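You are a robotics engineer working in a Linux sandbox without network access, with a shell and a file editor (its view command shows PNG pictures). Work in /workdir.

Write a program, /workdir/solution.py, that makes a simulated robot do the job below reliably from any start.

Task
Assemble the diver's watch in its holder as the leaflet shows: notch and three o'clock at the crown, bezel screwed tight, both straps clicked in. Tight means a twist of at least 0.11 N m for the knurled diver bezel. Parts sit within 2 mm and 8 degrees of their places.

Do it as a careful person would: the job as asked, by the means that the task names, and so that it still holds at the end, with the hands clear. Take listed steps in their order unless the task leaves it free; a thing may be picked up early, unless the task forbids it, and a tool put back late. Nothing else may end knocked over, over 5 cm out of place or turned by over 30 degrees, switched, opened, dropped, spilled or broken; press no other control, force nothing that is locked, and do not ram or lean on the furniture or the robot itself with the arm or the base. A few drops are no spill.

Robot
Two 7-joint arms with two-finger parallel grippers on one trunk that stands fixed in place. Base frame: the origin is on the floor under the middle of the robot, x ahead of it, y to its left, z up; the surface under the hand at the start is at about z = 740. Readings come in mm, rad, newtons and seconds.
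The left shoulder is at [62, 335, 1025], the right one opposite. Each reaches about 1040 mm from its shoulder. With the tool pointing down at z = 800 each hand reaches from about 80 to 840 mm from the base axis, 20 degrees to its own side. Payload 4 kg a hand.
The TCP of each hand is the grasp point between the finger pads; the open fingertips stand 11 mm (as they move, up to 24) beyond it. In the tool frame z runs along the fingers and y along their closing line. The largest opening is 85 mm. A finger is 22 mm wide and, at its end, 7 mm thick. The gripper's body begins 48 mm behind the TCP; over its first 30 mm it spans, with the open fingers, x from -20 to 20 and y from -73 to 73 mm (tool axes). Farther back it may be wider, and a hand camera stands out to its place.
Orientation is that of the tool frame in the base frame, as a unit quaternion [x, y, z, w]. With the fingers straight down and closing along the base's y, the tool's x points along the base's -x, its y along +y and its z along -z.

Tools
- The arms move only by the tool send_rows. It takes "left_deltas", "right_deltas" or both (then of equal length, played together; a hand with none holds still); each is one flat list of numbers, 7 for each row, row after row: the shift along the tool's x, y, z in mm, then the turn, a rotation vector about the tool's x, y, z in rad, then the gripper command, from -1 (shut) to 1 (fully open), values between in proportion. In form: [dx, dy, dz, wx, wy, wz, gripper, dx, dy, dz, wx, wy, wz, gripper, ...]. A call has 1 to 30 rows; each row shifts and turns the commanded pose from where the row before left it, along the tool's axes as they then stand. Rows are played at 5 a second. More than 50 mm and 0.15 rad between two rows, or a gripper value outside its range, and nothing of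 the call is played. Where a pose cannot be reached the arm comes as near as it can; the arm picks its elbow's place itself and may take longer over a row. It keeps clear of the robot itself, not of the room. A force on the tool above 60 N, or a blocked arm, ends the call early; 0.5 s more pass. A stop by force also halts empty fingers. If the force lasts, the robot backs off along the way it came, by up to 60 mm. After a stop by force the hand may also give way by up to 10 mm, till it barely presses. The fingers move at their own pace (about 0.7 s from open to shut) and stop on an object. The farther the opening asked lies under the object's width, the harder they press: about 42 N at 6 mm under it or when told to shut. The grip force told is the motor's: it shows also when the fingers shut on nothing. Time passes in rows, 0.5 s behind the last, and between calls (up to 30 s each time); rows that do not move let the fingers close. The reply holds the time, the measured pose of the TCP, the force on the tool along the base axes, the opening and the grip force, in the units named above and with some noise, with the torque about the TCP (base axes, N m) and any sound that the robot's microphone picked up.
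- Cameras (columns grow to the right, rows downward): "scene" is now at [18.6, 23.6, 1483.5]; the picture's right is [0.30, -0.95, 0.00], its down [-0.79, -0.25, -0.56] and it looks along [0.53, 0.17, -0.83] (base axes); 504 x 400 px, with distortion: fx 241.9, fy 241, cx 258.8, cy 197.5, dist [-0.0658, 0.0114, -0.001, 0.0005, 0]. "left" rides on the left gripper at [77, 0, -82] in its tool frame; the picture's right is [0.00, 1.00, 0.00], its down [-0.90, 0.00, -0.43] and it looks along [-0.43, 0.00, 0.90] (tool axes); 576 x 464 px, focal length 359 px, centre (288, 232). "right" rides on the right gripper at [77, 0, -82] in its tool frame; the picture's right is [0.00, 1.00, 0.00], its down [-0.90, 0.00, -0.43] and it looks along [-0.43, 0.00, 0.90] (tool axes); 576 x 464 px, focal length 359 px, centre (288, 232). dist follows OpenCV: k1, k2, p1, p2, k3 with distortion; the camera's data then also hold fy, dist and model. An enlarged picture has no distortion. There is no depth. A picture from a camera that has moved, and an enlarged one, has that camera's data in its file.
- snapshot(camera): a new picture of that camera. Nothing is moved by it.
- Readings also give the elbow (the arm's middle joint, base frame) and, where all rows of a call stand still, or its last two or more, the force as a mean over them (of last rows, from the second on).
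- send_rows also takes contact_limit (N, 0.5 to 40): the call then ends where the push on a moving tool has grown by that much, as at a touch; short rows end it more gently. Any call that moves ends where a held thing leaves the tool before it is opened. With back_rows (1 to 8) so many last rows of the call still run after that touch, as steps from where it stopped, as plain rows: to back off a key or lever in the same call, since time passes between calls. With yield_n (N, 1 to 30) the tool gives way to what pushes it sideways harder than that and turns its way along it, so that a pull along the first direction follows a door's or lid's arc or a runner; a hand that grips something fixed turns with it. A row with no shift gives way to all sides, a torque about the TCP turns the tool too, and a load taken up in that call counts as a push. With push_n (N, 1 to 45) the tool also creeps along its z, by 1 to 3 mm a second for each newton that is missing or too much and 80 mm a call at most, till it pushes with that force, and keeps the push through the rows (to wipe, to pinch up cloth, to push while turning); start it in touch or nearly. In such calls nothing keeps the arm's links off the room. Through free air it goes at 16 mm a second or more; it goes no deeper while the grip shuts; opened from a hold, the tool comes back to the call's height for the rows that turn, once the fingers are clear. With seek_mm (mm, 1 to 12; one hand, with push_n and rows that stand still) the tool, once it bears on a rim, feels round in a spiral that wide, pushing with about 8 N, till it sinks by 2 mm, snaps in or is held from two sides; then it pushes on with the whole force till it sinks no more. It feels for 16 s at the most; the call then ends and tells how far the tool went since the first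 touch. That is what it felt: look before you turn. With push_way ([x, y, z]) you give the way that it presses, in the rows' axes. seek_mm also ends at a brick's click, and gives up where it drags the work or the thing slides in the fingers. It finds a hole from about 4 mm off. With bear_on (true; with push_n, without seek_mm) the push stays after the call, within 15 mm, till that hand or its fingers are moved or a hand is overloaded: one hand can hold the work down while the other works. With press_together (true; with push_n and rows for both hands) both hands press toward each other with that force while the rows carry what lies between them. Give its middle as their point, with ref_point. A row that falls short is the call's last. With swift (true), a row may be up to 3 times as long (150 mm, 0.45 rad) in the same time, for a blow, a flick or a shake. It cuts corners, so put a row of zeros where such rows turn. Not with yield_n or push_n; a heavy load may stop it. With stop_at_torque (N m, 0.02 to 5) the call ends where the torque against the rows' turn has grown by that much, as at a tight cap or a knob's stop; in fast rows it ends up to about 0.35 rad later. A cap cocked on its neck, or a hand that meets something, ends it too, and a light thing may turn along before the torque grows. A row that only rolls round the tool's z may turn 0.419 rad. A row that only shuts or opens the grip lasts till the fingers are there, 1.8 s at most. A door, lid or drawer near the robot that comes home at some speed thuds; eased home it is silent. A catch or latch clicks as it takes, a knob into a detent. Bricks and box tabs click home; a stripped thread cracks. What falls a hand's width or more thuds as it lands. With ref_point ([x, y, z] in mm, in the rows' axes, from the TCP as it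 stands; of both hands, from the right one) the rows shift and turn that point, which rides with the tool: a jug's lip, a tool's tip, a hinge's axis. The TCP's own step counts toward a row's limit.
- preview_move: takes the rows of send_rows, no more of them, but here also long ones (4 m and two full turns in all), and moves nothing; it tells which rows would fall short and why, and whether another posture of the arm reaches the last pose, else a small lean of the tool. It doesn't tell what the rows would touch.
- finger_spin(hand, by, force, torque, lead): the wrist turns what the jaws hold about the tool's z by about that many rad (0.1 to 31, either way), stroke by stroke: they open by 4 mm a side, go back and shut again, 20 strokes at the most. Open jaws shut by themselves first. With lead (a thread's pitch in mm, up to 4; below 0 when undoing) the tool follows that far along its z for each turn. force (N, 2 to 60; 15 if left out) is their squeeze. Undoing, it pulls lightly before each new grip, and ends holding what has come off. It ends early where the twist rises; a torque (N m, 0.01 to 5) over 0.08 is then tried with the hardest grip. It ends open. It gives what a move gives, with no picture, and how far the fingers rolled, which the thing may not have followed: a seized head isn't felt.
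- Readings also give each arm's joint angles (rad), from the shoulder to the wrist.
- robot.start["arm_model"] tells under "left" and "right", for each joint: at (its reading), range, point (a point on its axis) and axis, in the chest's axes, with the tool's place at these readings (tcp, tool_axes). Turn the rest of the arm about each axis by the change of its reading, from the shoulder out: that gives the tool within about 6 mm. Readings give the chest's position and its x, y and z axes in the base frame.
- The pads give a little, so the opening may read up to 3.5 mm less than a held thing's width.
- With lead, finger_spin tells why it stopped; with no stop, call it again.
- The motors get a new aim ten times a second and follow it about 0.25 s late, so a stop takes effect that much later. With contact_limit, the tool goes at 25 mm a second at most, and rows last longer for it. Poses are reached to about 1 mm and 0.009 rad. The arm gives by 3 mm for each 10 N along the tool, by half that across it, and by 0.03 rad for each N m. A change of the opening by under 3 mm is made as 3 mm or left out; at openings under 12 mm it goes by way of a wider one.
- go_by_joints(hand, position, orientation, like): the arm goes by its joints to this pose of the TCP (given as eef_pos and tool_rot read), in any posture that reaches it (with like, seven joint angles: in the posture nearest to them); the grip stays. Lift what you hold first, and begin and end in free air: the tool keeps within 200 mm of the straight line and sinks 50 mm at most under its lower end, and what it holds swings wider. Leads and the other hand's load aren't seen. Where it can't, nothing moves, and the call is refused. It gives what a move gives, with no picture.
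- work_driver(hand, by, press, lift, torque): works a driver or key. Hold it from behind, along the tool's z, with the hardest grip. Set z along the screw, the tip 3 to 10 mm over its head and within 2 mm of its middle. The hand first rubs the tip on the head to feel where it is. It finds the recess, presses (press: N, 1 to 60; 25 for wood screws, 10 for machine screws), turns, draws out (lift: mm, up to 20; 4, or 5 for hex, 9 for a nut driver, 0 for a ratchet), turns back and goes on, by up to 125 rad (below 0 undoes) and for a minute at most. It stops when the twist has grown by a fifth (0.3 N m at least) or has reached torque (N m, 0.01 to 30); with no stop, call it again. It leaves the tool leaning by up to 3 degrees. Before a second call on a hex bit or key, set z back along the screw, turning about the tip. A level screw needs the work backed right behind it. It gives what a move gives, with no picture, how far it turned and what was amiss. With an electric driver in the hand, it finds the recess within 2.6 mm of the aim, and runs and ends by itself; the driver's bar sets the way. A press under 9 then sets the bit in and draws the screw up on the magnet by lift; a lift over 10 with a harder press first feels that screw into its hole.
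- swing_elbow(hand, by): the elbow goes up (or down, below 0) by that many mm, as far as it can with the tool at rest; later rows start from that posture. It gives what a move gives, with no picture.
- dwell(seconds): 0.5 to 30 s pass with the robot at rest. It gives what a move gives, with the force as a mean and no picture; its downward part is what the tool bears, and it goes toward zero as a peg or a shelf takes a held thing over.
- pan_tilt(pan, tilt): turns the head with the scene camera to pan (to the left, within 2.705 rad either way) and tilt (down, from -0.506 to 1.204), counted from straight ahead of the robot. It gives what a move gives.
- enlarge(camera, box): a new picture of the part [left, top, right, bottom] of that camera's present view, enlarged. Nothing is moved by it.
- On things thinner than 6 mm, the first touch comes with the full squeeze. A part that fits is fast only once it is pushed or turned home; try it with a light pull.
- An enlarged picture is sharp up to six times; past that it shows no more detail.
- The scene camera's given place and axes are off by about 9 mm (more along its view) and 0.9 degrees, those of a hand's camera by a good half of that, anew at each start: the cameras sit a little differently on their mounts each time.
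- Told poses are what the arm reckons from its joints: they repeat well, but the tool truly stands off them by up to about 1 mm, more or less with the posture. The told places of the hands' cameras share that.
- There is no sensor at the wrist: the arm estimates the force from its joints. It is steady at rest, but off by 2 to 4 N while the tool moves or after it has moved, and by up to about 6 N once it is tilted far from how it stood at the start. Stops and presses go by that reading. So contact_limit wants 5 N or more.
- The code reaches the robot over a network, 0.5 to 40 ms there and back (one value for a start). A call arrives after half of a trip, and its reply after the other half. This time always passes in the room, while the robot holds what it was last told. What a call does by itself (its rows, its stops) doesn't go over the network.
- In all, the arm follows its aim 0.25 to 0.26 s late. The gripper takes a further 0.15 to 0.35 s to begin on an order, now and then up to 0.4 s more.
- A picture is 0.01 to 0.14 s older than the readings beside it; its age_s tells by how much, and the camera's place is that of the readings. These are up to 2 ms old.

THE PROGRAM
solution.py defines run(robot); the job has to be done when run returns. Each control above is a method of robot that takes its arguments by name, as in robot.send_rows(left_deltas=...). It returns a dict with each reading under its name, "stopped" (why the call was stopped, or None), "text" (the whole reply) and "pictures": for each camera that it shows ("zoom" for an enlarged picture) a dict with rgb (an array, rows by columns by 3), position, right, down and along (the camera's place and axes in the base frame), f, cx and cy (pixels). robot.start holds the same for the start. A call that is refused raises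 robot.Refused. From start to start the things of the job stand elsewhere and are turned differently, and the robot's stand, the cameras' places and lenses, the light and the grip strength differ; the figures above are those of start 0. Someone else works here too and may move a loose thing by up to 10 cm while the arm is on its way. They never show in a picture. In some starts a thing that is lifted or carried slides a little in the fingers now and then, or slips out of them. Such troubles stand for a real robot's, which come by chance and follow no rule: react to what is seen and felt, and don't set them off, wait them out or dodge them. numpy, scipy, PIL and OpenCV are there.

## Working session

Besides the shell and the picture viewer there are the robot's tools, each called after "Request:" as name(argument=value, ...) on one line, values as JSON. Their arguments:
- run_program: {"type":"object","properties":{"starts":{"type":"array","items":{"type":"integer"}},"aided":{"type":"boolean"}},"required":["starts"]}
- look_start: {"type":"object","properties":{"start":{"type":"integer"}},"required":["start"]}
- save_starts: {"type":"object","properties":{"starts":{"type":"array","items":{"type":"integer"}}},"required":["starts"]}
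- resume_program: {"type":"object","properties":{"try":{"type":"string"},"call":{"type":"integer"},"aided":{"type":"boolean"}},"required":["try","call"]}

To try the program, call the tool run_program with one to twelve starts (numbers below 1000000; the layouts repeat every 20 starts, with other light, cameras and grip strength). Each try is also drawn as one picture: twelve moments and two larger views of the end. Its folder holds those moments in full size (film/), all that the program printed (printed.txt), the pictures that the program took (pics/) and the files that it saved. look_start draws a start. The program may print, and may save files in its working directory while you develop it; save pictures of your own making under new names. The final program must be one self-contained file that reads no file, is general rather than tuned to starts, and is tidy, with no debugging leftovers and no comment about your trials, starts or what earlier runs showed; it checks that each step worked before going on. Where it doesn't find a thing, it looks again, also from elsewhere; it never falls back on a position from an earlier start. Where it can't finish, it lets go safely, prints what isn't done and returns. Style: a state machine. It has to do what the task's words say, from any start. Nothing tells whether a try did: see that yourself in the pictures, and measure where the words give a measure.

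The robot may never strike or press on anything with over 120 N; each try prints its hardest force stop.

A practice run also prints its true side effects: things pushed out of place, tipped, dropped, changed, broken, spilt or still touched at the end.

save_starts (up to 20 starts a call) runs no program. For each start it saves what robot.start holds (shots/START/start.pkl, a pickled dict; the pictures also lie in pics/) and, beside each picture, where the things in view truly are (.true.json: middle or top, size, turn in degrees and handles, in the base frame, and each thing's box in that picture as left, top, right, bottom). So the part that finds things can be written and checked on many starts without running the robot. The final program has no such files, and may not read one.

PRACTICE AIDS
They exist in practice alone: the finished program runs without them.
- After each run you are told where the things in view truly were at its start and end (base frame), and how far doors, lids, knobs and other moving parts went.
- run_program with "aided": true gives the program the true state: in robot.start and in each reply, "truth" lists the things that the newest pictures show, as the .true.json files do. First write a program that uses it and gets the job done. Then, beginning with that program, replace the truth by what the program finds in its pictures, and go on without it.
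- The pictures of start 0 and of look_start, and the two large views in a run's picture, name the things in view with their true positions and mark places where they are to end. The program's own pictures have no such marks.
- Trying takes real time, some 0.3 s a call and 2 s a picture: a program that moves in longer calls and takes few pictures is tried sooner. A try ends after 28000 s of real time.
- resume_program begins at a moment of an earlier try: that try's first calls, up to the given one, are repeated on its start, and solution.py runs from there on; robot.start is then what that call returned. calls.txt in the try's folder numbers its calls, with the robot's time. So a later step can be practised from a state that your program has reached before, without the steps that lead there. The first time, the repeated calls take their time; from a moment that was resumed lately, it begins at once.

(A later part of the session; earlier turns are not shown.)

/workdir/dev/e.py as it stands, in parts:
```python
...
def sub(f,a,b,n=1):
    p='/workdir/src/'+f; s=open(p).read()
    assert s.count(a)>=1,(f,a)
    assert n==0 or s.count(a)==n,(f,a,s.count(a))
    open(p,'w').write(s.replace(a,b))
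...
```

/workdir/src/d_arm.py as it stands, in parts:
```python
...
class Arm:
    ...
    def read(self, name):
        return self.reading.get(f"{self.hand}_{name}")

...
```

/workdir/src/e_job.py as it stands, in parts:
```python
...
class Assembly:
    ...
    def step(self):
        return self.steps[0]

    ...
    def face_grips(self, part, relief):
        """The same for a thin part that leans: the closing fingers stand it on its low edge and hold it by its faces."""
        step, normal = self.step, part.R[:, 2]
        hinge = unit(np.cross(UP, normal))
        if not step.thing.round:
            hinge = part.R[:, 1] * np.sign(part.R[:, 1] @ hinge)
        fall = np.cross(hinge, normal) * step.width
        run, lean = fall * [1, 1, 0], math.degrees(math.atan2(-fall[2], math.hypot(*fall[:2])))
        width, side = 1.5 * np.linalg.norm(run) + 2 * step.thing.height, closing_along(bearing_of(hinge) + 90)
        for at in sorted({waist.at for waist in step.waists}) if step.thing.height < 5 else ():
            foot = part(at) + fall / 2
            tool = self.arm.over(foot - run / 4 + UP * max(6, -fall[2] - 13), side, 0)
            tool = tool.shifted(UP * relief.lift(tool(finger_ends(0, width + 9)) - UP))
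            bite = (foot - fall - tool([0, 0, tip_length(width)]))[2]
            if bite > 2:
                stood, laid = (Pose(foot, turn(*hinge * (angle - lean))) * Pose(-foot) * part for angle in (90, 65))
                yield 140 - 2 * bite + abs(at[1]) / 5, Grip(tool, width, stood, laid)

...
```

```bash
cd /workdir; python3 - <<'E'
exec(open('dev/e.py').read())
sub('e_job.py','for at in sorted({waist.at for waist in step.waists}) if step.thing.height < 5 else ():','for at in sorted({waist.at for waist in step.waists if not waist.spread}) if step.thing.height < 5 else ():')
E
dev/build.sh; cat /tmp/q.py; python3 /tmp/q.py 064_start14{2,3,5,6,7} 065_start1{43,48,49,50} 062_start1{26,31} 2>&1 | tail -70
```

```text
2098 solution.py
exec(open('/workdir/dev/j.py').read())
class Stop(Exception): pass
for run in sys.argv[1:]:
  seen=[]
  for d in [s for s in snaps(run) if s['state']=='PICK']:
    j=job(d)
    if any(math.dist(j.part.p,q)<3 for q in seen): continue
    seen.append(j.part.p); t=time.time(); g=j.best_grip(); loc=j.holder.inverse()*j.part
    if abs(loc.p[2]+5)<.01 and g and g.waist is j.step.waists[0]: continue
    msg=f"{run[-3:]} {j.step.thing.name} {ps(loc)}"
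    if g: print(msg,'FACE' if not g.waist else (g.waist.at[1],g.waist.side,g.waist.pitch),'aside' if g.laid else '','w %.0f'%g.width, '' if g.waist else 'tilts %.0f %.0f'%(g.part.tilt,g.laid.tilt)); continue
    def rd(tips,side): print(msg,'SHOVE at',j.holder.local(tips),'side %.0f'%side); raise Stop
    def tc(above,side,low): print(msg,'DRAG from',j.holder.local(above)-j.holder.local(j.part.p),'side %.0f'%side,end=' '); return -1e3
    def sh(way,**k): print('way',way@j.holder.R,'%.1fs'%(time.time()-t)); raise Stop
    j.reach_down=rd; j.touch=tc; j.arm.shift=sh; j.arm.land=lambda *a,**k:0
    try: j.shove(); j.drag()
    except Stop: pass
    except Trouble as e: print(msg,e)
143 crystal [-60.49 -36.64 -24.  ] yaw -5.23 tilt 0.00 (0, 0, 45)  w 38 
143 bezel [106.4   40.32 -15.  ] yaw -11.97 tilt 0.00 (0, 0, 0.0)  w 46 
143 short strap [ 66.69 -13.49 -16.82] yaw -11.32 tilt 29.49 FACE aside w 39 tilts 90 65
143 short strap [ 57.    -2.25 -16.16] yaw -24.93 tilt 5.09 SHOVE at [ 44.65 -66.54 -19.  ] side -12
143 short strap [ 56.29   4.49 -16.6 ] yaw -24.25 tilt 4.35 SHOVE at [ 46.32 -58.71 -19.  ] side -12
143 short strap [ 61.3   20.62 -15.  ] yaw -23.88 tilt 0.00 (-14, 90, 0.0)  w 23 
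143 short strap [ 58.61   4.99 -20.54] yaw -16.78 tilt 16.29 SHOVE at [ 46.32 -58.71 -19.  ] side -12
145 crown [ 55.19  -9.38 -24.  ] yaw -0.80 tilt 0.00 (0, 0, 0.0)  w 8 
145 crown [ 61.83  74.79 -24.  ] yaw -26.06 tilt 0.00 (0, 0, 0.0)  w 8 
145 dial ring [-143.86  -44.     -7.63] yaw 3.30 tilt 22.43 (0, 30, 0.0) aside w 38 
145 dial ring [ 53.11 -99.3  -24.  ] yaw 5.22 tilt 0.00 (0, 135, 45)  w 38 
145 crystal [-43.04 -39.86 -15.  ] yaw 5.25 tilt 0.00 (0, 15, 45)  w 38 
145 crystal [-36.91 -38.06 -15.25] yaw 5.22 tilt 5.27 (0, 30, 45)  w 38 
145 crystal [-22.98 -54.03 -15.95] yaw 5.25 tilt 24.84 SHOVE at [-24.31 -96.29 -19.  ] side 5
145 crystal [-25.28 -75.9  -24.  ] yaw 5.19 tilt 0.00 (0, 0, 0.0)  w 38 
145 crystal [-26.39 -75.98 -28.31] yaw 5.43 tilt 20.09 SHOVE at [-38.23  55.07 -19.  ] side 5
146 crown [ 73.25  39.19 -11.07] yaw -58.24 tilt 35.31 (0, 0, 0.0) aside w 8 
146 crown [113.12  18.62 -10.5 ] yaw -59.02 tilt 31.80 (0, 0, 0.0) aside w 8 
147 crown [ 58.3   75.37 -15.  ] yaw 13.80 tilt 0.00 (0, 0, 0.0)  w 8 
147 crown [101.82  72.9  -15.  ] yaw 12.95 tilt 0.00 (0, 0, 0.0)  w 8 
147 dial ring [-170.7   -60.52   -8.06] yaw 8.09 tilt 18.99 (0, 0, 0.0) aside w 38 
147 dial ring [-55.6   97.68 -24.  ] yaw 9.22 tilt 0.00 (0, 150, 45)  w 38 
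147 crystal [-49.57 -31.13 -18.95] yaw 9.94 tilt 12.47 (0, 0, 0.0) aside w 38 
147 crystal [-47.73  72.14 -24.  ] yaw 9.26 tilt 0.00 (0, 150, 45)  w 38 
147 bezel [ 67.96  61.6  -15.  ] yaw 17.67 tilt 0.00 (0, 15, 0.0)  w 46 
147 short strap [ 65.28  10.   -15.  ] yaw 11.24 tilt 0.00 (-25.5, 90, 0.0)  w 23 
147 long strap [ 73.23 -56.54 -18.13] yaw 14.05 tilt 22.30 SHOVE at [ 34.97  50.78 -19.  ] side 18
147 long strap [ 77.21 -72.17 -28.91] yaw 16.50 tilt 14.91 SHOVE at [ 49.54   5.04 -19.  ] side 18
143 short strap [ 72.2  -20.27 -15.  ] yaw -9.69 tilt 0.00 (-38, 90, 0.0)  w 23 
143 short strap [ 66.03  -0.36 -16.5 ] yaw -4.32 tilt 23.61 SHOVE at [ 44.86 -65.59 -19.  ] side -12
143 short strap [ 82.56  -7.29 -17.92] yaw 3.29 tilt 20.01 SHOVE at [ 70.91 -70.18 -19.  ] side -8
143 short strap [86.81 12.79  0.87] yaw 1.97 tilt 77.65 FACE aside w 16 tilts 90 65
143 short strap [151.07   0.59 -15.6 ] yaw -10.32 tilt 33.03 FACE aside w 38 tilts 90 65
143 short strap [145.84   1.43 -18.63] yaw -8.36 tilt 26.26 FACE aside w 40 tilts 90 65
143 short strap [136.89   7.13 -24.  ] yaw -5.00 tilt 0.00 SHOVE at [ 86.72  48.77 -19.  ] side -8
143 short strap [131.33  11.17 -24.  ] yaw -4.66 tilt 0.00 SHOVE at [ 87.77  56.7  -19.  ] side -8
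148 short strap [ 98.71 -35.44 -15.  ] yaw -16.59 tilt 0.00 (12, 90, 0.0)  w 22 
148 short strap [ 55.88   8.75 -24.  ] yaw -2.51 tilt 0.00 (40, 90, 0.0) aside w 22 
148 short strap [ 72.35  25.26 -24.  ] yaw -2.64 tilt 0.00 (-25.5, 90, 0.0)  w 23 
148 long strap [125.92 -86.31 -14.06] yaw -19.54 tilt 21.87 SHOVE at [ 95.15   3.91 -19.  ] side -24
148 long strap [150.67 -96.21  -7.74] yaw -24.38 tilt 34.07 (10, 90, 0.0) aside w 19 
148 long strap [ 173.27 -105.67  -15.  ] yaw -24.53 tilt 0.00 (38.25, 90, 0.0)  w 23 
148 long strap [ 53.93 -84.82 -24.  ] yaw -6.15 tilt 0.00 (24, 90, 0.0)  w 23 
149 dial ring [-219.34  -11.56   -5.  ] yaw -29.76 tilt 0.00 (0, 15, 0.0)  w 38 
149 short strap [80.52  1.54 -8.13] yaw 12.00 tilt 28.47 (12, 90, 0.0) aside w 19 
149 short strap [108.25  49.95 -15.  ] yaw 13.18 tilt 0.00 (-25.5, 90, 0.0)  w 23 
149 short strap [100.44  45.8  -15.  ] yaw 10.78 tilt 0.00 (-25.5, 90, 0.0)  w 23 
149 long strap [ 34.48 -69.55 -20.3 ] yaw -15.09 tilt 20.60 (-4, 90, 0.0) aside w 20 
149 long strap [-65.8  -94.86 -24.  ] yaw -15.72 tilt 0.00 (38.25, 90, 0.0)  w 23 
149 long strap [-41.82 -82.72 -19.38] yaw -18.48 tilt 7.47 (10, 90, 0.0) aside w 22 
149 long strap [101.75  64.11 -15.  ] yaw -18.47 tilt 0.00 (38.25, 90, 0.0)  w 23 
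149 long strap [  0.01 -80.04   2.  ] yaw 0.78 tilt 0.00 (38.25, 90, 0.0)  w 23 
150 short strap [113.03 -10.47  -6.35] yaw 7.58 tilt 43.65 FACE aside w 34 tilts 90 65
150 short strap [107.12 -10.3    6.9 ] yaw 18.77 tilt 71.42 FACE aside w 20 tilts 90 65
150 short strap [106.47  -5.8   16.33] yaw -1.30 tilt 69.52 FACE aside w 21 tilts 90 65
150 short strap [202.53 -14.52  -4.5 ] yaw -12.44 tilt 70.31 FACE aside w 20 tilts 90 65
150 short strap [197.91 -16.47  -4.1 ] yaw -11.53 tilt 68.77 FACE aside w 21 tilts 90 65
126 case [-58.97  23.33 -15.11] yaw -7.61 tilt 8.34 (0, 15, 0.0) aside w 42 
126 case [-42.15 121.15 -24.  ] yaw -8.49 tilt 0.00 (0, 90, 0.0)  w 46 
126 casing ring [-53.13 -12.79 -11.03] yaw 3.25 tilt 23.91 (0, 0, 0.0) aside w 38 
126 casing ring [105.45   3.69  -9.72] yaw 3.20 tilt 2.13 (0, 0, 0.0)  w 38 
126 casing ring [132.59   0.37 -15.  ] yaw 152.56 tilt 0.00 (0, 0, 0.0)  w 38 
126 crown [ 57.07  17.32 -15.  ] yaw 7.02 tilt 0.00 (0, 0, 0.0)  w 8 
131 case [-43.08  31.94 -18.59] yaw 1.93 tilt 13.76 (0, 0, 0.0) aside w 42 
131 case [238.99  33.71 -24.  ] yaw 1.88 tilt 0.00 (0, 90, 0.0)  w 46 
131 casing ring [-132.65   17.65  -15.  ] yaw 0.99 tilt 0.00 (0, -30, 0.0)  w 38 
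131 movement [-48.66 -11.83 -18.76] yaw 0.15 tilt 4.97 (0, 0, 0.0)  w 38 
131 crown [ 58.77  45.85 -15.  ] yaw -2.06 tilt 0.00 (0, 0, 0.0)  w 8 
131 dial ring [-46.28 -39.61 -20.52] yaw 0.95 tilt 11.03 (0, 15, 0.0) aside w 38 
131 dial ring [-156.59  -29.25  -15.  ] yaw 2.48 tilt 0.00 (0, 165, 45)  w 38 
```

```bash
cd /workdir; cat src/d_arm.py; cat src/z_debug.py | head -170
```

```text
# ---------------------------------------------------------------- the arm

DOWN = np.diag([1.0, -1.0, -1.0])      # fingers down, the camera on the side of +x
UPRIGHT_REACH = (245.0, 705.0)         # nearer to the shoulder or farther from it, the hand has to lean
WRIST_TURN = 140.0                     # how far to either side of the arm's direction the camera can stand
WRIST_TO_TIPS = 330.0
SMALL_STEP = 2.3                       # the shortest step that the arm follows well


def closing_along(bearing):
    """To which side the camera stands when the fingers close along a bearing."""
    return wrap(bearing + 115, 180) - 25


class Trouble(Exception):
    """Something did not go as planned."""


class Arm:
    """An arm with its gripper and camera. Keeps track of the pose that it has commanded."""

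    def __init__(self, robot, hand):
        self.robot, self.hand, self.reading, self.heard = robot, hand, robot.start, ""
        self.aim = self.tool
        self.set_out = self.aim.p             # where the last move began
        self.opening = min(self.width, 85.0)
        chest = Pose(robot.start["chest position"], np.array(robot.start["chest axes"]).T)
        self.shoulder = chest(robot.start["arm_model"][hand]["point"][1])
        picture = robot.start["pictures"][hand]
        self.told_mount = self.tool.inverse() * self.camera_of(picture)
        self.camera = Camera(self.told_mount)
        self.frame = np.array(picture["rgb"].shape[1::-1])
        self.focus, self.centre = picture["f"], np.array([picture["cx"], picture["cy"]])

    def read(self, name):
        return self.reading.get(f"{self.hand}_{name}")

    @staticmethod
    def camera_of(picture):
        axes = np.c_[picture["right"], picture["down"], picture["along"]]
        return Pose(picture["position"], Rotation.from_matrix(axes).as_matrix())

    @property
    def tool(self):
        return Pose(self.read("eef_pos"), Rotation.from_quat(self.read("tool_rot")).as_matrix())

    @property
    def width(self):
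        return self.read("width")

    @property
    def tips(self):
        return self.tool([0, 0, tip_length(self.width)])

    @property
    def force(self):
        return np.array(self.read("mean force") or self.read("wrist_force"))

    @property
    def twist(self):
        return self.read("moment")[2]

    @property
    def holds(self):
        return self.read("grip_force") > 2.5 and self.width > 3

    def call(self, control, **arguments):
        reply = getattr(self.robot, control)(**arguments)
        self.heard += "".join(line for line in reply["text"].splitlines() if line.startswith("heard"))
        if "left_eef_pos" in reply:
            self.reading = reply
        return reply

    def bearing(self, pose):
        """To which side of the hand the camera stands, within the range that the wrist can turn through."""
        middle = -15 if self.hand == "left" else 50
        return wrap(pose.yaw - middle) + middle

    def azimuth(self, point):
        return bearing_of(np.subtract(point[:2], self.shoulder[:2]))

    def lean(self, point):
        """How far the fingers have to tip outwards to reach a point."""
        away = math.dist(point[:2], self.shoulder[:2])
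        return math.degrees(math.asin(np.clip((away - np.clip(away, *UPRIGHT_REACH)) / WRIST_TO_TIPS, -0.5, 0.5)))

    def over(self, tips, side, width, pitch=0):
        """The tool's pose with the fingertips at a point and the camera to that side.

        With a pitch the fingers point that much towards the side, and their low corners are at the point.
        """
        azimuth = self.azimuth(tips)
        if pitch:
            return Pose(tips, turn(z=side) @ turn(y=-pitch) @ DOWN) * Pose((11, 0, -tip_length(width)))
        axes = turn(z=azimuth) @ turn(y=-self.lean(tips)) @ turn(z=side - azimuth) @ DOWN
        return Pose(tips, axes) * Pose((0, 0, -tip_length(width)))

    def way_to(self, goal, step, turn_step):
        """Evenly spaced poses from the commanded one to a goal, turning the way that the wrist can."""
        start, sides = self.aim, (self.bearing(self.aim), self.bearing(goal))
        first, last = turn(z=-sides[0]) @ start.R, turn(z=-sides[1]) @ goal.R
        nod = Rotation.from_matrix(last @ first.T).as_rotvec(degrees=True)
        count = math.ceil(max(np.linalg.norm(goal.p - start.p) / step,
                              (abs(sides[1] - sides[0]) + np.linalg.norm(nod)) / turn_step, 0.5))
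        return [Pose(start.p + share * (goal.p - start.p),
                     turn(z=sides[0] + share * (sides[1] - sides[0])) @ turn(*(share * nod)) @ first)
                for share in np.arange(1, count + 1) / count]

    def rows_to(self, goal, step, turn_step):
        for pose in self.way_to(goal, step, turn_step):
            change, self.aim = self.aim.inverse() * pose, pose
            yield [*change.p, *Rotation.from_matrix(change.R).as_rotvec()]

    def move(self, *goals, step=25.0, turn_step=8.0, rest=1, may_stop=False, **options):
        """Go through the goals, then stand still for some rows. Tells whether the move was stopped."""
        self.set_out = self.aim.p
        rows = [row for goal in goals for row in self.rows_to(goal, step, turn_step)] + [[0] * 6] * rest
        fell_short = False
        for first in range(0, len(rows), 30):
            numbers = [float(v) for row in rows[first:first + 30] for v in (*row, self.opening / 42.5 - 1)]
            reply = self.call("send_rows", **{f"{self.hand}_deltas": numbers}, **options)
            if reply["stopped"]:
                self.aim = self.tool
                if may_stop:
                    return True
                raise Trouble(reply["stopped"])
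            fell_short |= "out of reach" in reply["text"]
        if fell_short:
            miss, self.aim = self.aim.inverse() * self.tool, self.tool
            if not may_stop and (np.linalg.norm(miss.p) > 4 or Rotation.from_matrix(miss.R).magnitude() > 0.05):
                raise Trouble("the place is out of reach")
        return False

    def cross_to(self, goal):
        """Move in legs, and raise the elbow whenever a turn of the hand has swung it out towards the wall."""
        outside = self.hand == "left" and max(self.aim.p[1], goal.p[1]) > self.shoulder[1]
        for leg in self.way_to(goal, *((100, 24) if outside else (1000, 48))):
            elbow = Pose(self.shoulder, turn(z=self.azimuth(self.tool.p))).local(self.read("elbow"))
            if elbow[1] > (12 if outside else 20) and self.hand == "left" and self.tool.tilt < 30:
                self.call("swing_elbow", hand=self.hand, by=40)
            self.move(leg)

    def swing_to(self, goal):
        """Go by the joints, into the posture that has the elbow up and so away from any wall."""
        azimuth = math.radians(self.azimuth(goal.p))
        posture = [-azimuth, 0.4, 0, 1.8, 0, 1, azimuth - math.radians(self.bearing(goal))]
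        stopped = self.call("go_by_joints", hand=self.hand, position=goal.p.tolist(), like=posture,
                            orientation=Rotation.from_matrix(goal.R).as_quat().tolist())["stopped"]
        self.aim = self.tool
        if stopped:
            raise Trouble(stopped)
        self.move(rest=2)

    def waiting_by(self, point):
        """A pose with the fingers down, out of the other hand's way, from which to turn and point at that place."""
        return self.over([point[0] - 80, self.shoulder[1], point[2] + 60], 0, 0)

    def stand_up(self, point):
        """If the fingers point sideways at that place, draw them back and turn them down."""
        if self.tool.tilt > 45:
            self.move(self.tool * Pose((0, 0, -60)), step=10, may_stop=True)
            self.cross_to(self.waiting_by(point))

    def shift(self, by, **options):
        return self.move(self.aim.shifted(by), **options)

    def relax(self):
        """Stop pushing: command the pose that the hand has."""
        self.move(Pose(self.tool.p, self.aim.R), step=4, may_stop=True)

    def rise(self, by):
        """Straight up, gently when it is not far."""
        if by > 1:
            self.shift(UP * by, step=6 if by < 40 else 12, rest=0)

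    def open_to(self, width):
        if abs(width - self.opening) > 0.1:
            self.opening = float(np.clip(width, 0, 85))
            if self.move(rest=3, may_stop=True):
                self.move(rest=3, may_stop=True)

    def land(self, goal, within=0.3, askew=2.0, back=UP):
        """Come to a pose exactly: each approach scatters a little, so repeat it until one is good."""
        tips = [0, 0, tip_length(self.width)]
        short = 0
        for attempt in range(12):
            self.move(goal.shifted(3 * back), goal, step=6)
            miss, turned = self.tool(tips) - goal(tips), wrap(self.tool.yaw - goal.yaw)
            if max(math.hypot(*miss[:2]) / within, abs(turned) / askew) < 1 + attempt / 12 and abs(miss[2]) < 0.4:
                return
            short = short + 1 if miss @ back > 1 else 0
            if miss @ back > 2.5 or short > 2:
                break
            share = max(0.3, 0.8 / (attempt + 1))
            self.aim = Pose(self.aim.p + share * miss, turn(z=share * turned) @ self.aim.R)
        if np.linalg.norm(miss) > 1:
            raise Trouble("something is in the way of the hand")

    def feel(self, way, depth, limit):
        """Step along a way until the push has grown to the limit. Returns the push."""
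        self.move(rest=2)
        idle, push, count = self.force, 0.0, math.ceil(depth / SMALL_STEP)
        for _ in range(count):
            self.shift(way * SMALL_STEP, rest=2)
            push = (idle - self.force) @ way
            if push > limit:
                break
        return push

    def picture(self, corner, share):
        """An enlarged picture of a share of the camera's view, from that corner on."""
        corner = np.clip(corner, 0, (1 - share) * self.frame)
        bounds = [round(v) for v in (*corner, *(corner + share * self.frame))]
        picture = self.call("enlarge", camera=self.hand, box=bounds)["pictures"]["zoom"]
        axes = self.camera_of(picture).R @ self.told_mount.R.T
        return View(self.camera, picture, Pose(self.tool.p, axes), self.width)

    def look(self, point, size):
        """An enlarged picture that shows at least size mm round a point."""
        seen = (self.tool * self.camera.mount).local(point)
        share = np.clip(self.focus * size / seen[2] / self.frame[1], 1 / 6, 1)
        return self.picture(self.centre + self.focus * seen[:2] / seen[2] - share * self.frame / 2, share)

    def unwind(self):
        """Lift the empty hand and give the arm its usual posture."""
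        self.shift(UP * max(0, TABLE_Z + 150 - self.tips[2]), step=12, may_stop=True)
        self.open_to(85)
        self.swing_to(self.over(self.tips + UP * 30, 0, 85))

    def look_down_from(self, eye):
        """Enlarged pictures that together show all there is under a place, bar the strip behind the fingers."""
        self.rise(TABLE_Z + 150 - self.tips[2])
        self.open_to(85)
        self.swing_to(Pose(eye, turn(z=-90) @ DOWN) * self.told_mount.inverse())
        views = [self.picture(self.frame * [across, down], 0.38) for down in (0, 0.36) for across in (0, 0.31, 0.62)]
        self.swing_to(self.over([*eye[:2], TABLE_Z + 180], 0, 85))
        return views

    def park(self):
        """Up and out of the other hand's way, to its own side."""
        self.rise(TABLE_Z + 260 - self.tips[2])
        self.cross_to(Pose([self.aim.p[0], 1.15 * self.shoulder[1], self.aim.p[2]], self.aim.R))




# ======== development only ========
import pickle as _pk, time as _time, traceback as _tb
np.set_printoptions(suppress=True, precision=2, linewidth=200)
_D = dict(job=None, n=0, views=0, state="", log=open("log.txt", "w"), truth={})
def _log(*a):
    print(*a, file=_D["log"], flush=True)
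def _ps(p): return "%s yaw %.1f tilt %.1f" % (p.p, p.yaw, p.tilt)
def _rel(p):
    j = _D["job"]
    return _ps(j.holder.inverse() * p) if j and j.holder else _ps(p)
_call = Arm.call
def _dcall(self, control, **k):
    r = _call(self, control, **k); _D["n"] += 1
    extra = [x for x in r["text"].splitlines() if x.startswith(("heard", "stopped")) or "leant" in x or "out of reach" in x and control == "send_rows"]
    if extra: _log("      !", _D["n"], control, [x[:160] for x in extra])
    if control == "send_rows" and _D["state"] in ("CLICK", "TIGHTEN", "SLIDE_IN", "LAY_ON", "CENTRE", "SQUARE", "NUDGE", "FEEL", "DRAG", "STIR", "SHOVE") and _D["job"].holder:
        h = _D["job"].holder
        _log("      .", _D["n"], "tips", h.local(self.tips), "b %.1f" % wrap(self.tool.yaw - h.yaw), "F", self.force @ h.R, "Mz", self.twist, "w", self.width, self.read("grip_force"))
    if control != "enlarge" and _D["state"] == "TURN_OVER":
        _log("      .", _D["n"], self.hand, "tips", self.tips, "z", self.tool.R[:, 2], "off %.1f" % np.linalg.norm(self.tool.p - self.aim.p), "F", self.force, "w", self.width, self.read("grip_force"), self.read("joint angles"), self.read("elbow"))
    if "left_elbow" in r and r["left_elbow"][1] > _D.get("elbow", 300) + 10:
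        _D["elbow"] = r["left_elbow"][1]; _log("      elbow", r["left_elbow"], self.tool.p, r["left_joint angles"])
    for t in r.get("truth", []):
        if any(w in t["name"] for w in ("diver", "casing", "dial movement", "orange dial", "parts board")):
            v = (t["centre"], t["yaw"], t["tilt"], t["foot_top_z"])
            if _D["truth"].get(t["name"]) != v:
                _D["truth"][t["name"]] = v; _log("      T", t["name"], *v)
    return r
Arm.call = _dcall
_picture = Arm.picture
def _dpicture(self, *a):
    v = _picture(self, *a); _D["views"] += 1; v.id = _D["views"]
    j = _D["job"]; P = lambda p: None if p is None else (p.p, p.R)
    _pk.dump(dict(rgb=v.raw, f=v.f, centre=v.centre, tool=P(v.tool), width=v.width, mount=P(v.camera.mount), gain=v.camera.gain.copy(),
                  state=_D["state"], step=len(STEPS) - len(j.steps), holder=P(j.holder), case=P(j.case), held=P(j.held), part=P(j.part), truth=dict(_D["truth"])),
             open("v%03d.pkl" % v.id, "wb"))
    return v
Arm.picture = _dpicture
_fit = fit
def fit(views, thing, pose, doubt, others=(), about=None):
    p, met = _fit(views, thing, pose, doubt, others, about)
    d = (about or pose).inverse() * p * pose.inverse() * (about or pose)
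    _log("    fit", thing.name, [v.id for v in views], _rel(p), "met %.2f" % met, "moved", d.p, Rotation.from_matrix(d.R).as_rotvec(degrees=True))
    _pk.dump((thing.name, [v.id for v in views], (p.p, p.R), met, (pose.p, pose.R), doubt, [(t.name, (q.p, q.R)) for t, q in others], about and (about.p, about.R), _D["state"]), open("fits.pkl", "ab"))
    return p, met
_turned = turned_to_key
def turned_to_key(views, thing, pose):
    r = _turned(views, thing, pose); _log("    key", thing.name, "%.2f" % r[1]); return r
_calibrate = calibrate
def calibrate(camera, told, holder, sightings):
    h, miss = _calibrate(camera, told, holder, sightings)
    d = told.inverse() * camera.mount
    _log("    cal", d.p, Rotation.from_matrix(d.R).as_rotvec(degrees=True), _ps(h), "miss %.2f" % miss)
    return h, miss
_survey = survey
def survey(views, things, middle, taken, bounds=(-np.inf, np.inf), changed=None):
    r = _survey(views, things, middle, taken, bounds, changed)
    if changed is not None: _log("    stray", _D["job"].stray)
    if changed is not None: cv2.imwrite("changed%03d.png" % views[0].id, np.uint8(changed * 255))
    for t, ps_ in r.items(): _log("    survey", t.name, [(*np.round(p.p[:2]).tolist(), round(p.yaw)) for p in ps_])
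    return r
_land = Arm.land
def _dland(self, goal, *a, **k):
    n = _D["n"]
    try: _land(self, goal, *a, **k)
    finally:
        t = [0, 0, tip_length(self.width)]
        _log("    land", _D["n"] - n, self.tool(t) - goal(t), "yaw %.2f" % wrap(self.tool.yaw - goal.yaw), "F", self.force)
Arm.land = _dland
_P = lambda p: None if p is None else (p.p, p.R)
_Q = lambda p: None if p is None else Pose(*p)
def _snap(j, name):
    a = j.arm
    _pk.dump(dict(n=_D["n"], state=name, step=len(STEPS) - len(j.steps), holder=_P(j.holder), case=_P(j.case), part=_P(j.part), held=_P(j.held), placed=j.placed,
                  places={t.name: [_P(p) for p in ps] for t, ps in j.places.items()}, aim=_P(a.aim), opening=a.opening, shoulder=a.shoulder, told=_P(a.told_mount), mount=_P(a.camera.mount),
                  gain=a.camera.gain.copy(), frame=a.frame, focus=a.focus, centre=a.centre, heard=a.heard, boards=[(BOARDS.index(b), _P(p)) for b, p in j.boards], grip3=j.grip and (_P(j.grip.tool), j.grip.width, _P(j.grip.part), _P(j.grip.laid), j.grip.waist and vars(j.grip.waist), j.grip.grounded), troubles=j.troubles, lost_at=_P(j.lost_at), tries={k.name: v for k, v in j.tries.items() if k.name != name}), open("snap.pkl", "ab"))
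def _restore(robot, d):
    _init = Arm.__init__
    def init(a, robot, hand):
        a.robot, a.hand, a.reading, a.heard = robot, hand, robot.start, d["heard"]
        if hand == "right":
            a.shoulder = d["shoulder"] * [1, -1, 1]
            if "right_eef_pos" in robot.start: a.aim, a.opening = a.tool, min(85, a.width)
            return
        a.aim, a.opening, a.shoulder, a.told_mount = _Q(d["aim"]) or a.tool, d["opening"], d["shoulder"], _Q(d["told"])
        a.camera = Camera(_Q(d["mount"])); a.camera.gain = d["gain"] if "gain" in d else 1.08 / d["white"]; a.frame, a.focus, a.centre = d["frame"], d["focus"], d["centre"]
    Arm.__init__ = init
    j = Assembly(robot); _D["n"] = d["n"]; _D["job"] = j
    j.steps = STEPS[d["step"]:]; j.calibrated = True; j.arm.set_out = j.arm.aim.p
    j.holder, j.case, j.part, j.held, j.placed = _Q(d["holder"]), _Q(d["case"]), _Q(d["part"]), _Q(d["held"]), d["placed"]
    by = {t.name: t for t in SURVEY_ORDER + [HOLDER]}
    j.places = {by[k]: [_Q(p) for p in v] for k, v in d["places"].items()}
    j.tries = Counter({State[k]: v for k, v in d["tries"].items()})
    j.boards = [(BOARDS[i], _Q(p)) for i, p in d.get("boards", [])]; j.troubles = d.get("troubles", 0); j.lost_at = _Q(d.get("lost_at"))
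    g = d.get("grip3"); j.grip = g and Grip(_Q(g[0]), g[1], _Q(g[2]), _Q(g[3]), g[4] and Waist(**g[4]), g[5])
    return j
def _resume(b):
    import base64
    d = _D["snap"] = _pk.loads(base64.b64decode(b))
    return lambda robot: _restore(robot, d).run(State[d["state"]])
def _wrap(name):
    f = getattr(Assembly, name.lower())
    def g(self):
        _D["job"], _D["state"] = self, name
        _snap(self, name)
        if _D.get("stop") == (name, len(STEPS) - len(self.steps)): return State.END
        _log("%s %s  call %d t %.0f cpu %.0f w %.1f/%.1f" % (name, self.step.thing.name if self.steps else "", _D["n"], self.arm.reading["time_s"], _time.process_time(), self.arm.width, self.arm.reading["left_grip_force"]),
             ("holder " + _ps(self.holder)) if name == "FIND" and len(self.steps) == 9 else "")
        try: return f(self)
        except Exception as e:
            _log("  TROUBLE", repr(e)); raise
    setattr(Assembly, name.lower(), g)
for _s in State:
    if hasattr(Assembly, _s.name.lower()): _wrap(_s.name)
_best = Assembly.best_grip
def _dbest(self):
    x = _best(self)
    if x: _log("    grip of", "part", _ps(self.part), "side %.0f" % x.tool.yaw, "tips", x.tool([0, 0, tip_length(x.width)]) - self.part.p, "w %.1f" % x.width, "FACE" if not x.waist else "pitch %d" % x.waist.pitch, "aside" if x.laid else "", "grounded", x.grounded)
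    else: _log("    grip of none, part", _ps(self.part))
    return x
Assembly.best_grip = _dbest
def _stress(drops=1, only=range(9), seed=0):
    rng = np.random.default_rng(seed + int(_time.time())); done = Counter(); cross = Arm.cross_to
    def cross_to(a, goal):
        j = _D["job"]; n = len(STEPS) - len(j.steps)
        if j.held is None or _D["state"] not in ("SET_DOWN", "SLIDE_IN", "LAY_ON") or done[n] >= drops or n not in only: return cross(a, goal)
        done[n] += 1; j.troubles = 0
        way = a.way_to(goal, 25, 8); k = int(rng.integers(0, max(1, len(way) - 1)))
        rows = list(a.rows_to(goal, 25, 8))[:k + 3]
        _log("  DROP at row", k, "of", len(way))
        a.opening, a.set_out = a.width - 3, way[0].p
        a.call("send_rows", left_deltas=[float(v) for i, r in enumerate(rows) for v in (*r, ((j.grip.width + 8) if i >= k else j.grip.width - j.step.squeeze) / 42.5 - 1)])
        a.opening, a.aim = j.grip.width + 8, a.tool
        a.move(rest=3, may_stop=True)
        raise Trouble("dropped on purpose")
    Arm.cross_to = cross_to

def _flip(only=(0, 1, 2, 6)):
    done = set(); pick = Assembly.pick
    def p(j):
        n = len(STEPS) - len(j.steps); s = pick(j)
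        if n in only and n not in done and s is j.step.put:
            done.add(n); j.troubles = 1; _log("  FLIP"); return State.TURN_OVER
        return s
    Assembly.pick = p

_leave = Assembly.leave
def _dleave(j):
    if not j.steps and j.arm.width > 20:
        for step in STEPS[7:]:
            seat = j.case * Pose(step.seat)
            views = j.views_of((seat.p + j.holder.p) / 2 + UP * 6, j.holder.yaw, 70 + abs(step.seat[1]))
            p, met = fit(views, step.thing, seat, step.thing.doubt(1.5, .8, 1, 3), [w for w in j.watch if w[0] is not step.thing])
            _log("  FINAL", step.thing.name, _ps(seat.inverse() * p), "%.2f" % met)
    return _leave(j)
Assembly.leave = _dleave
```

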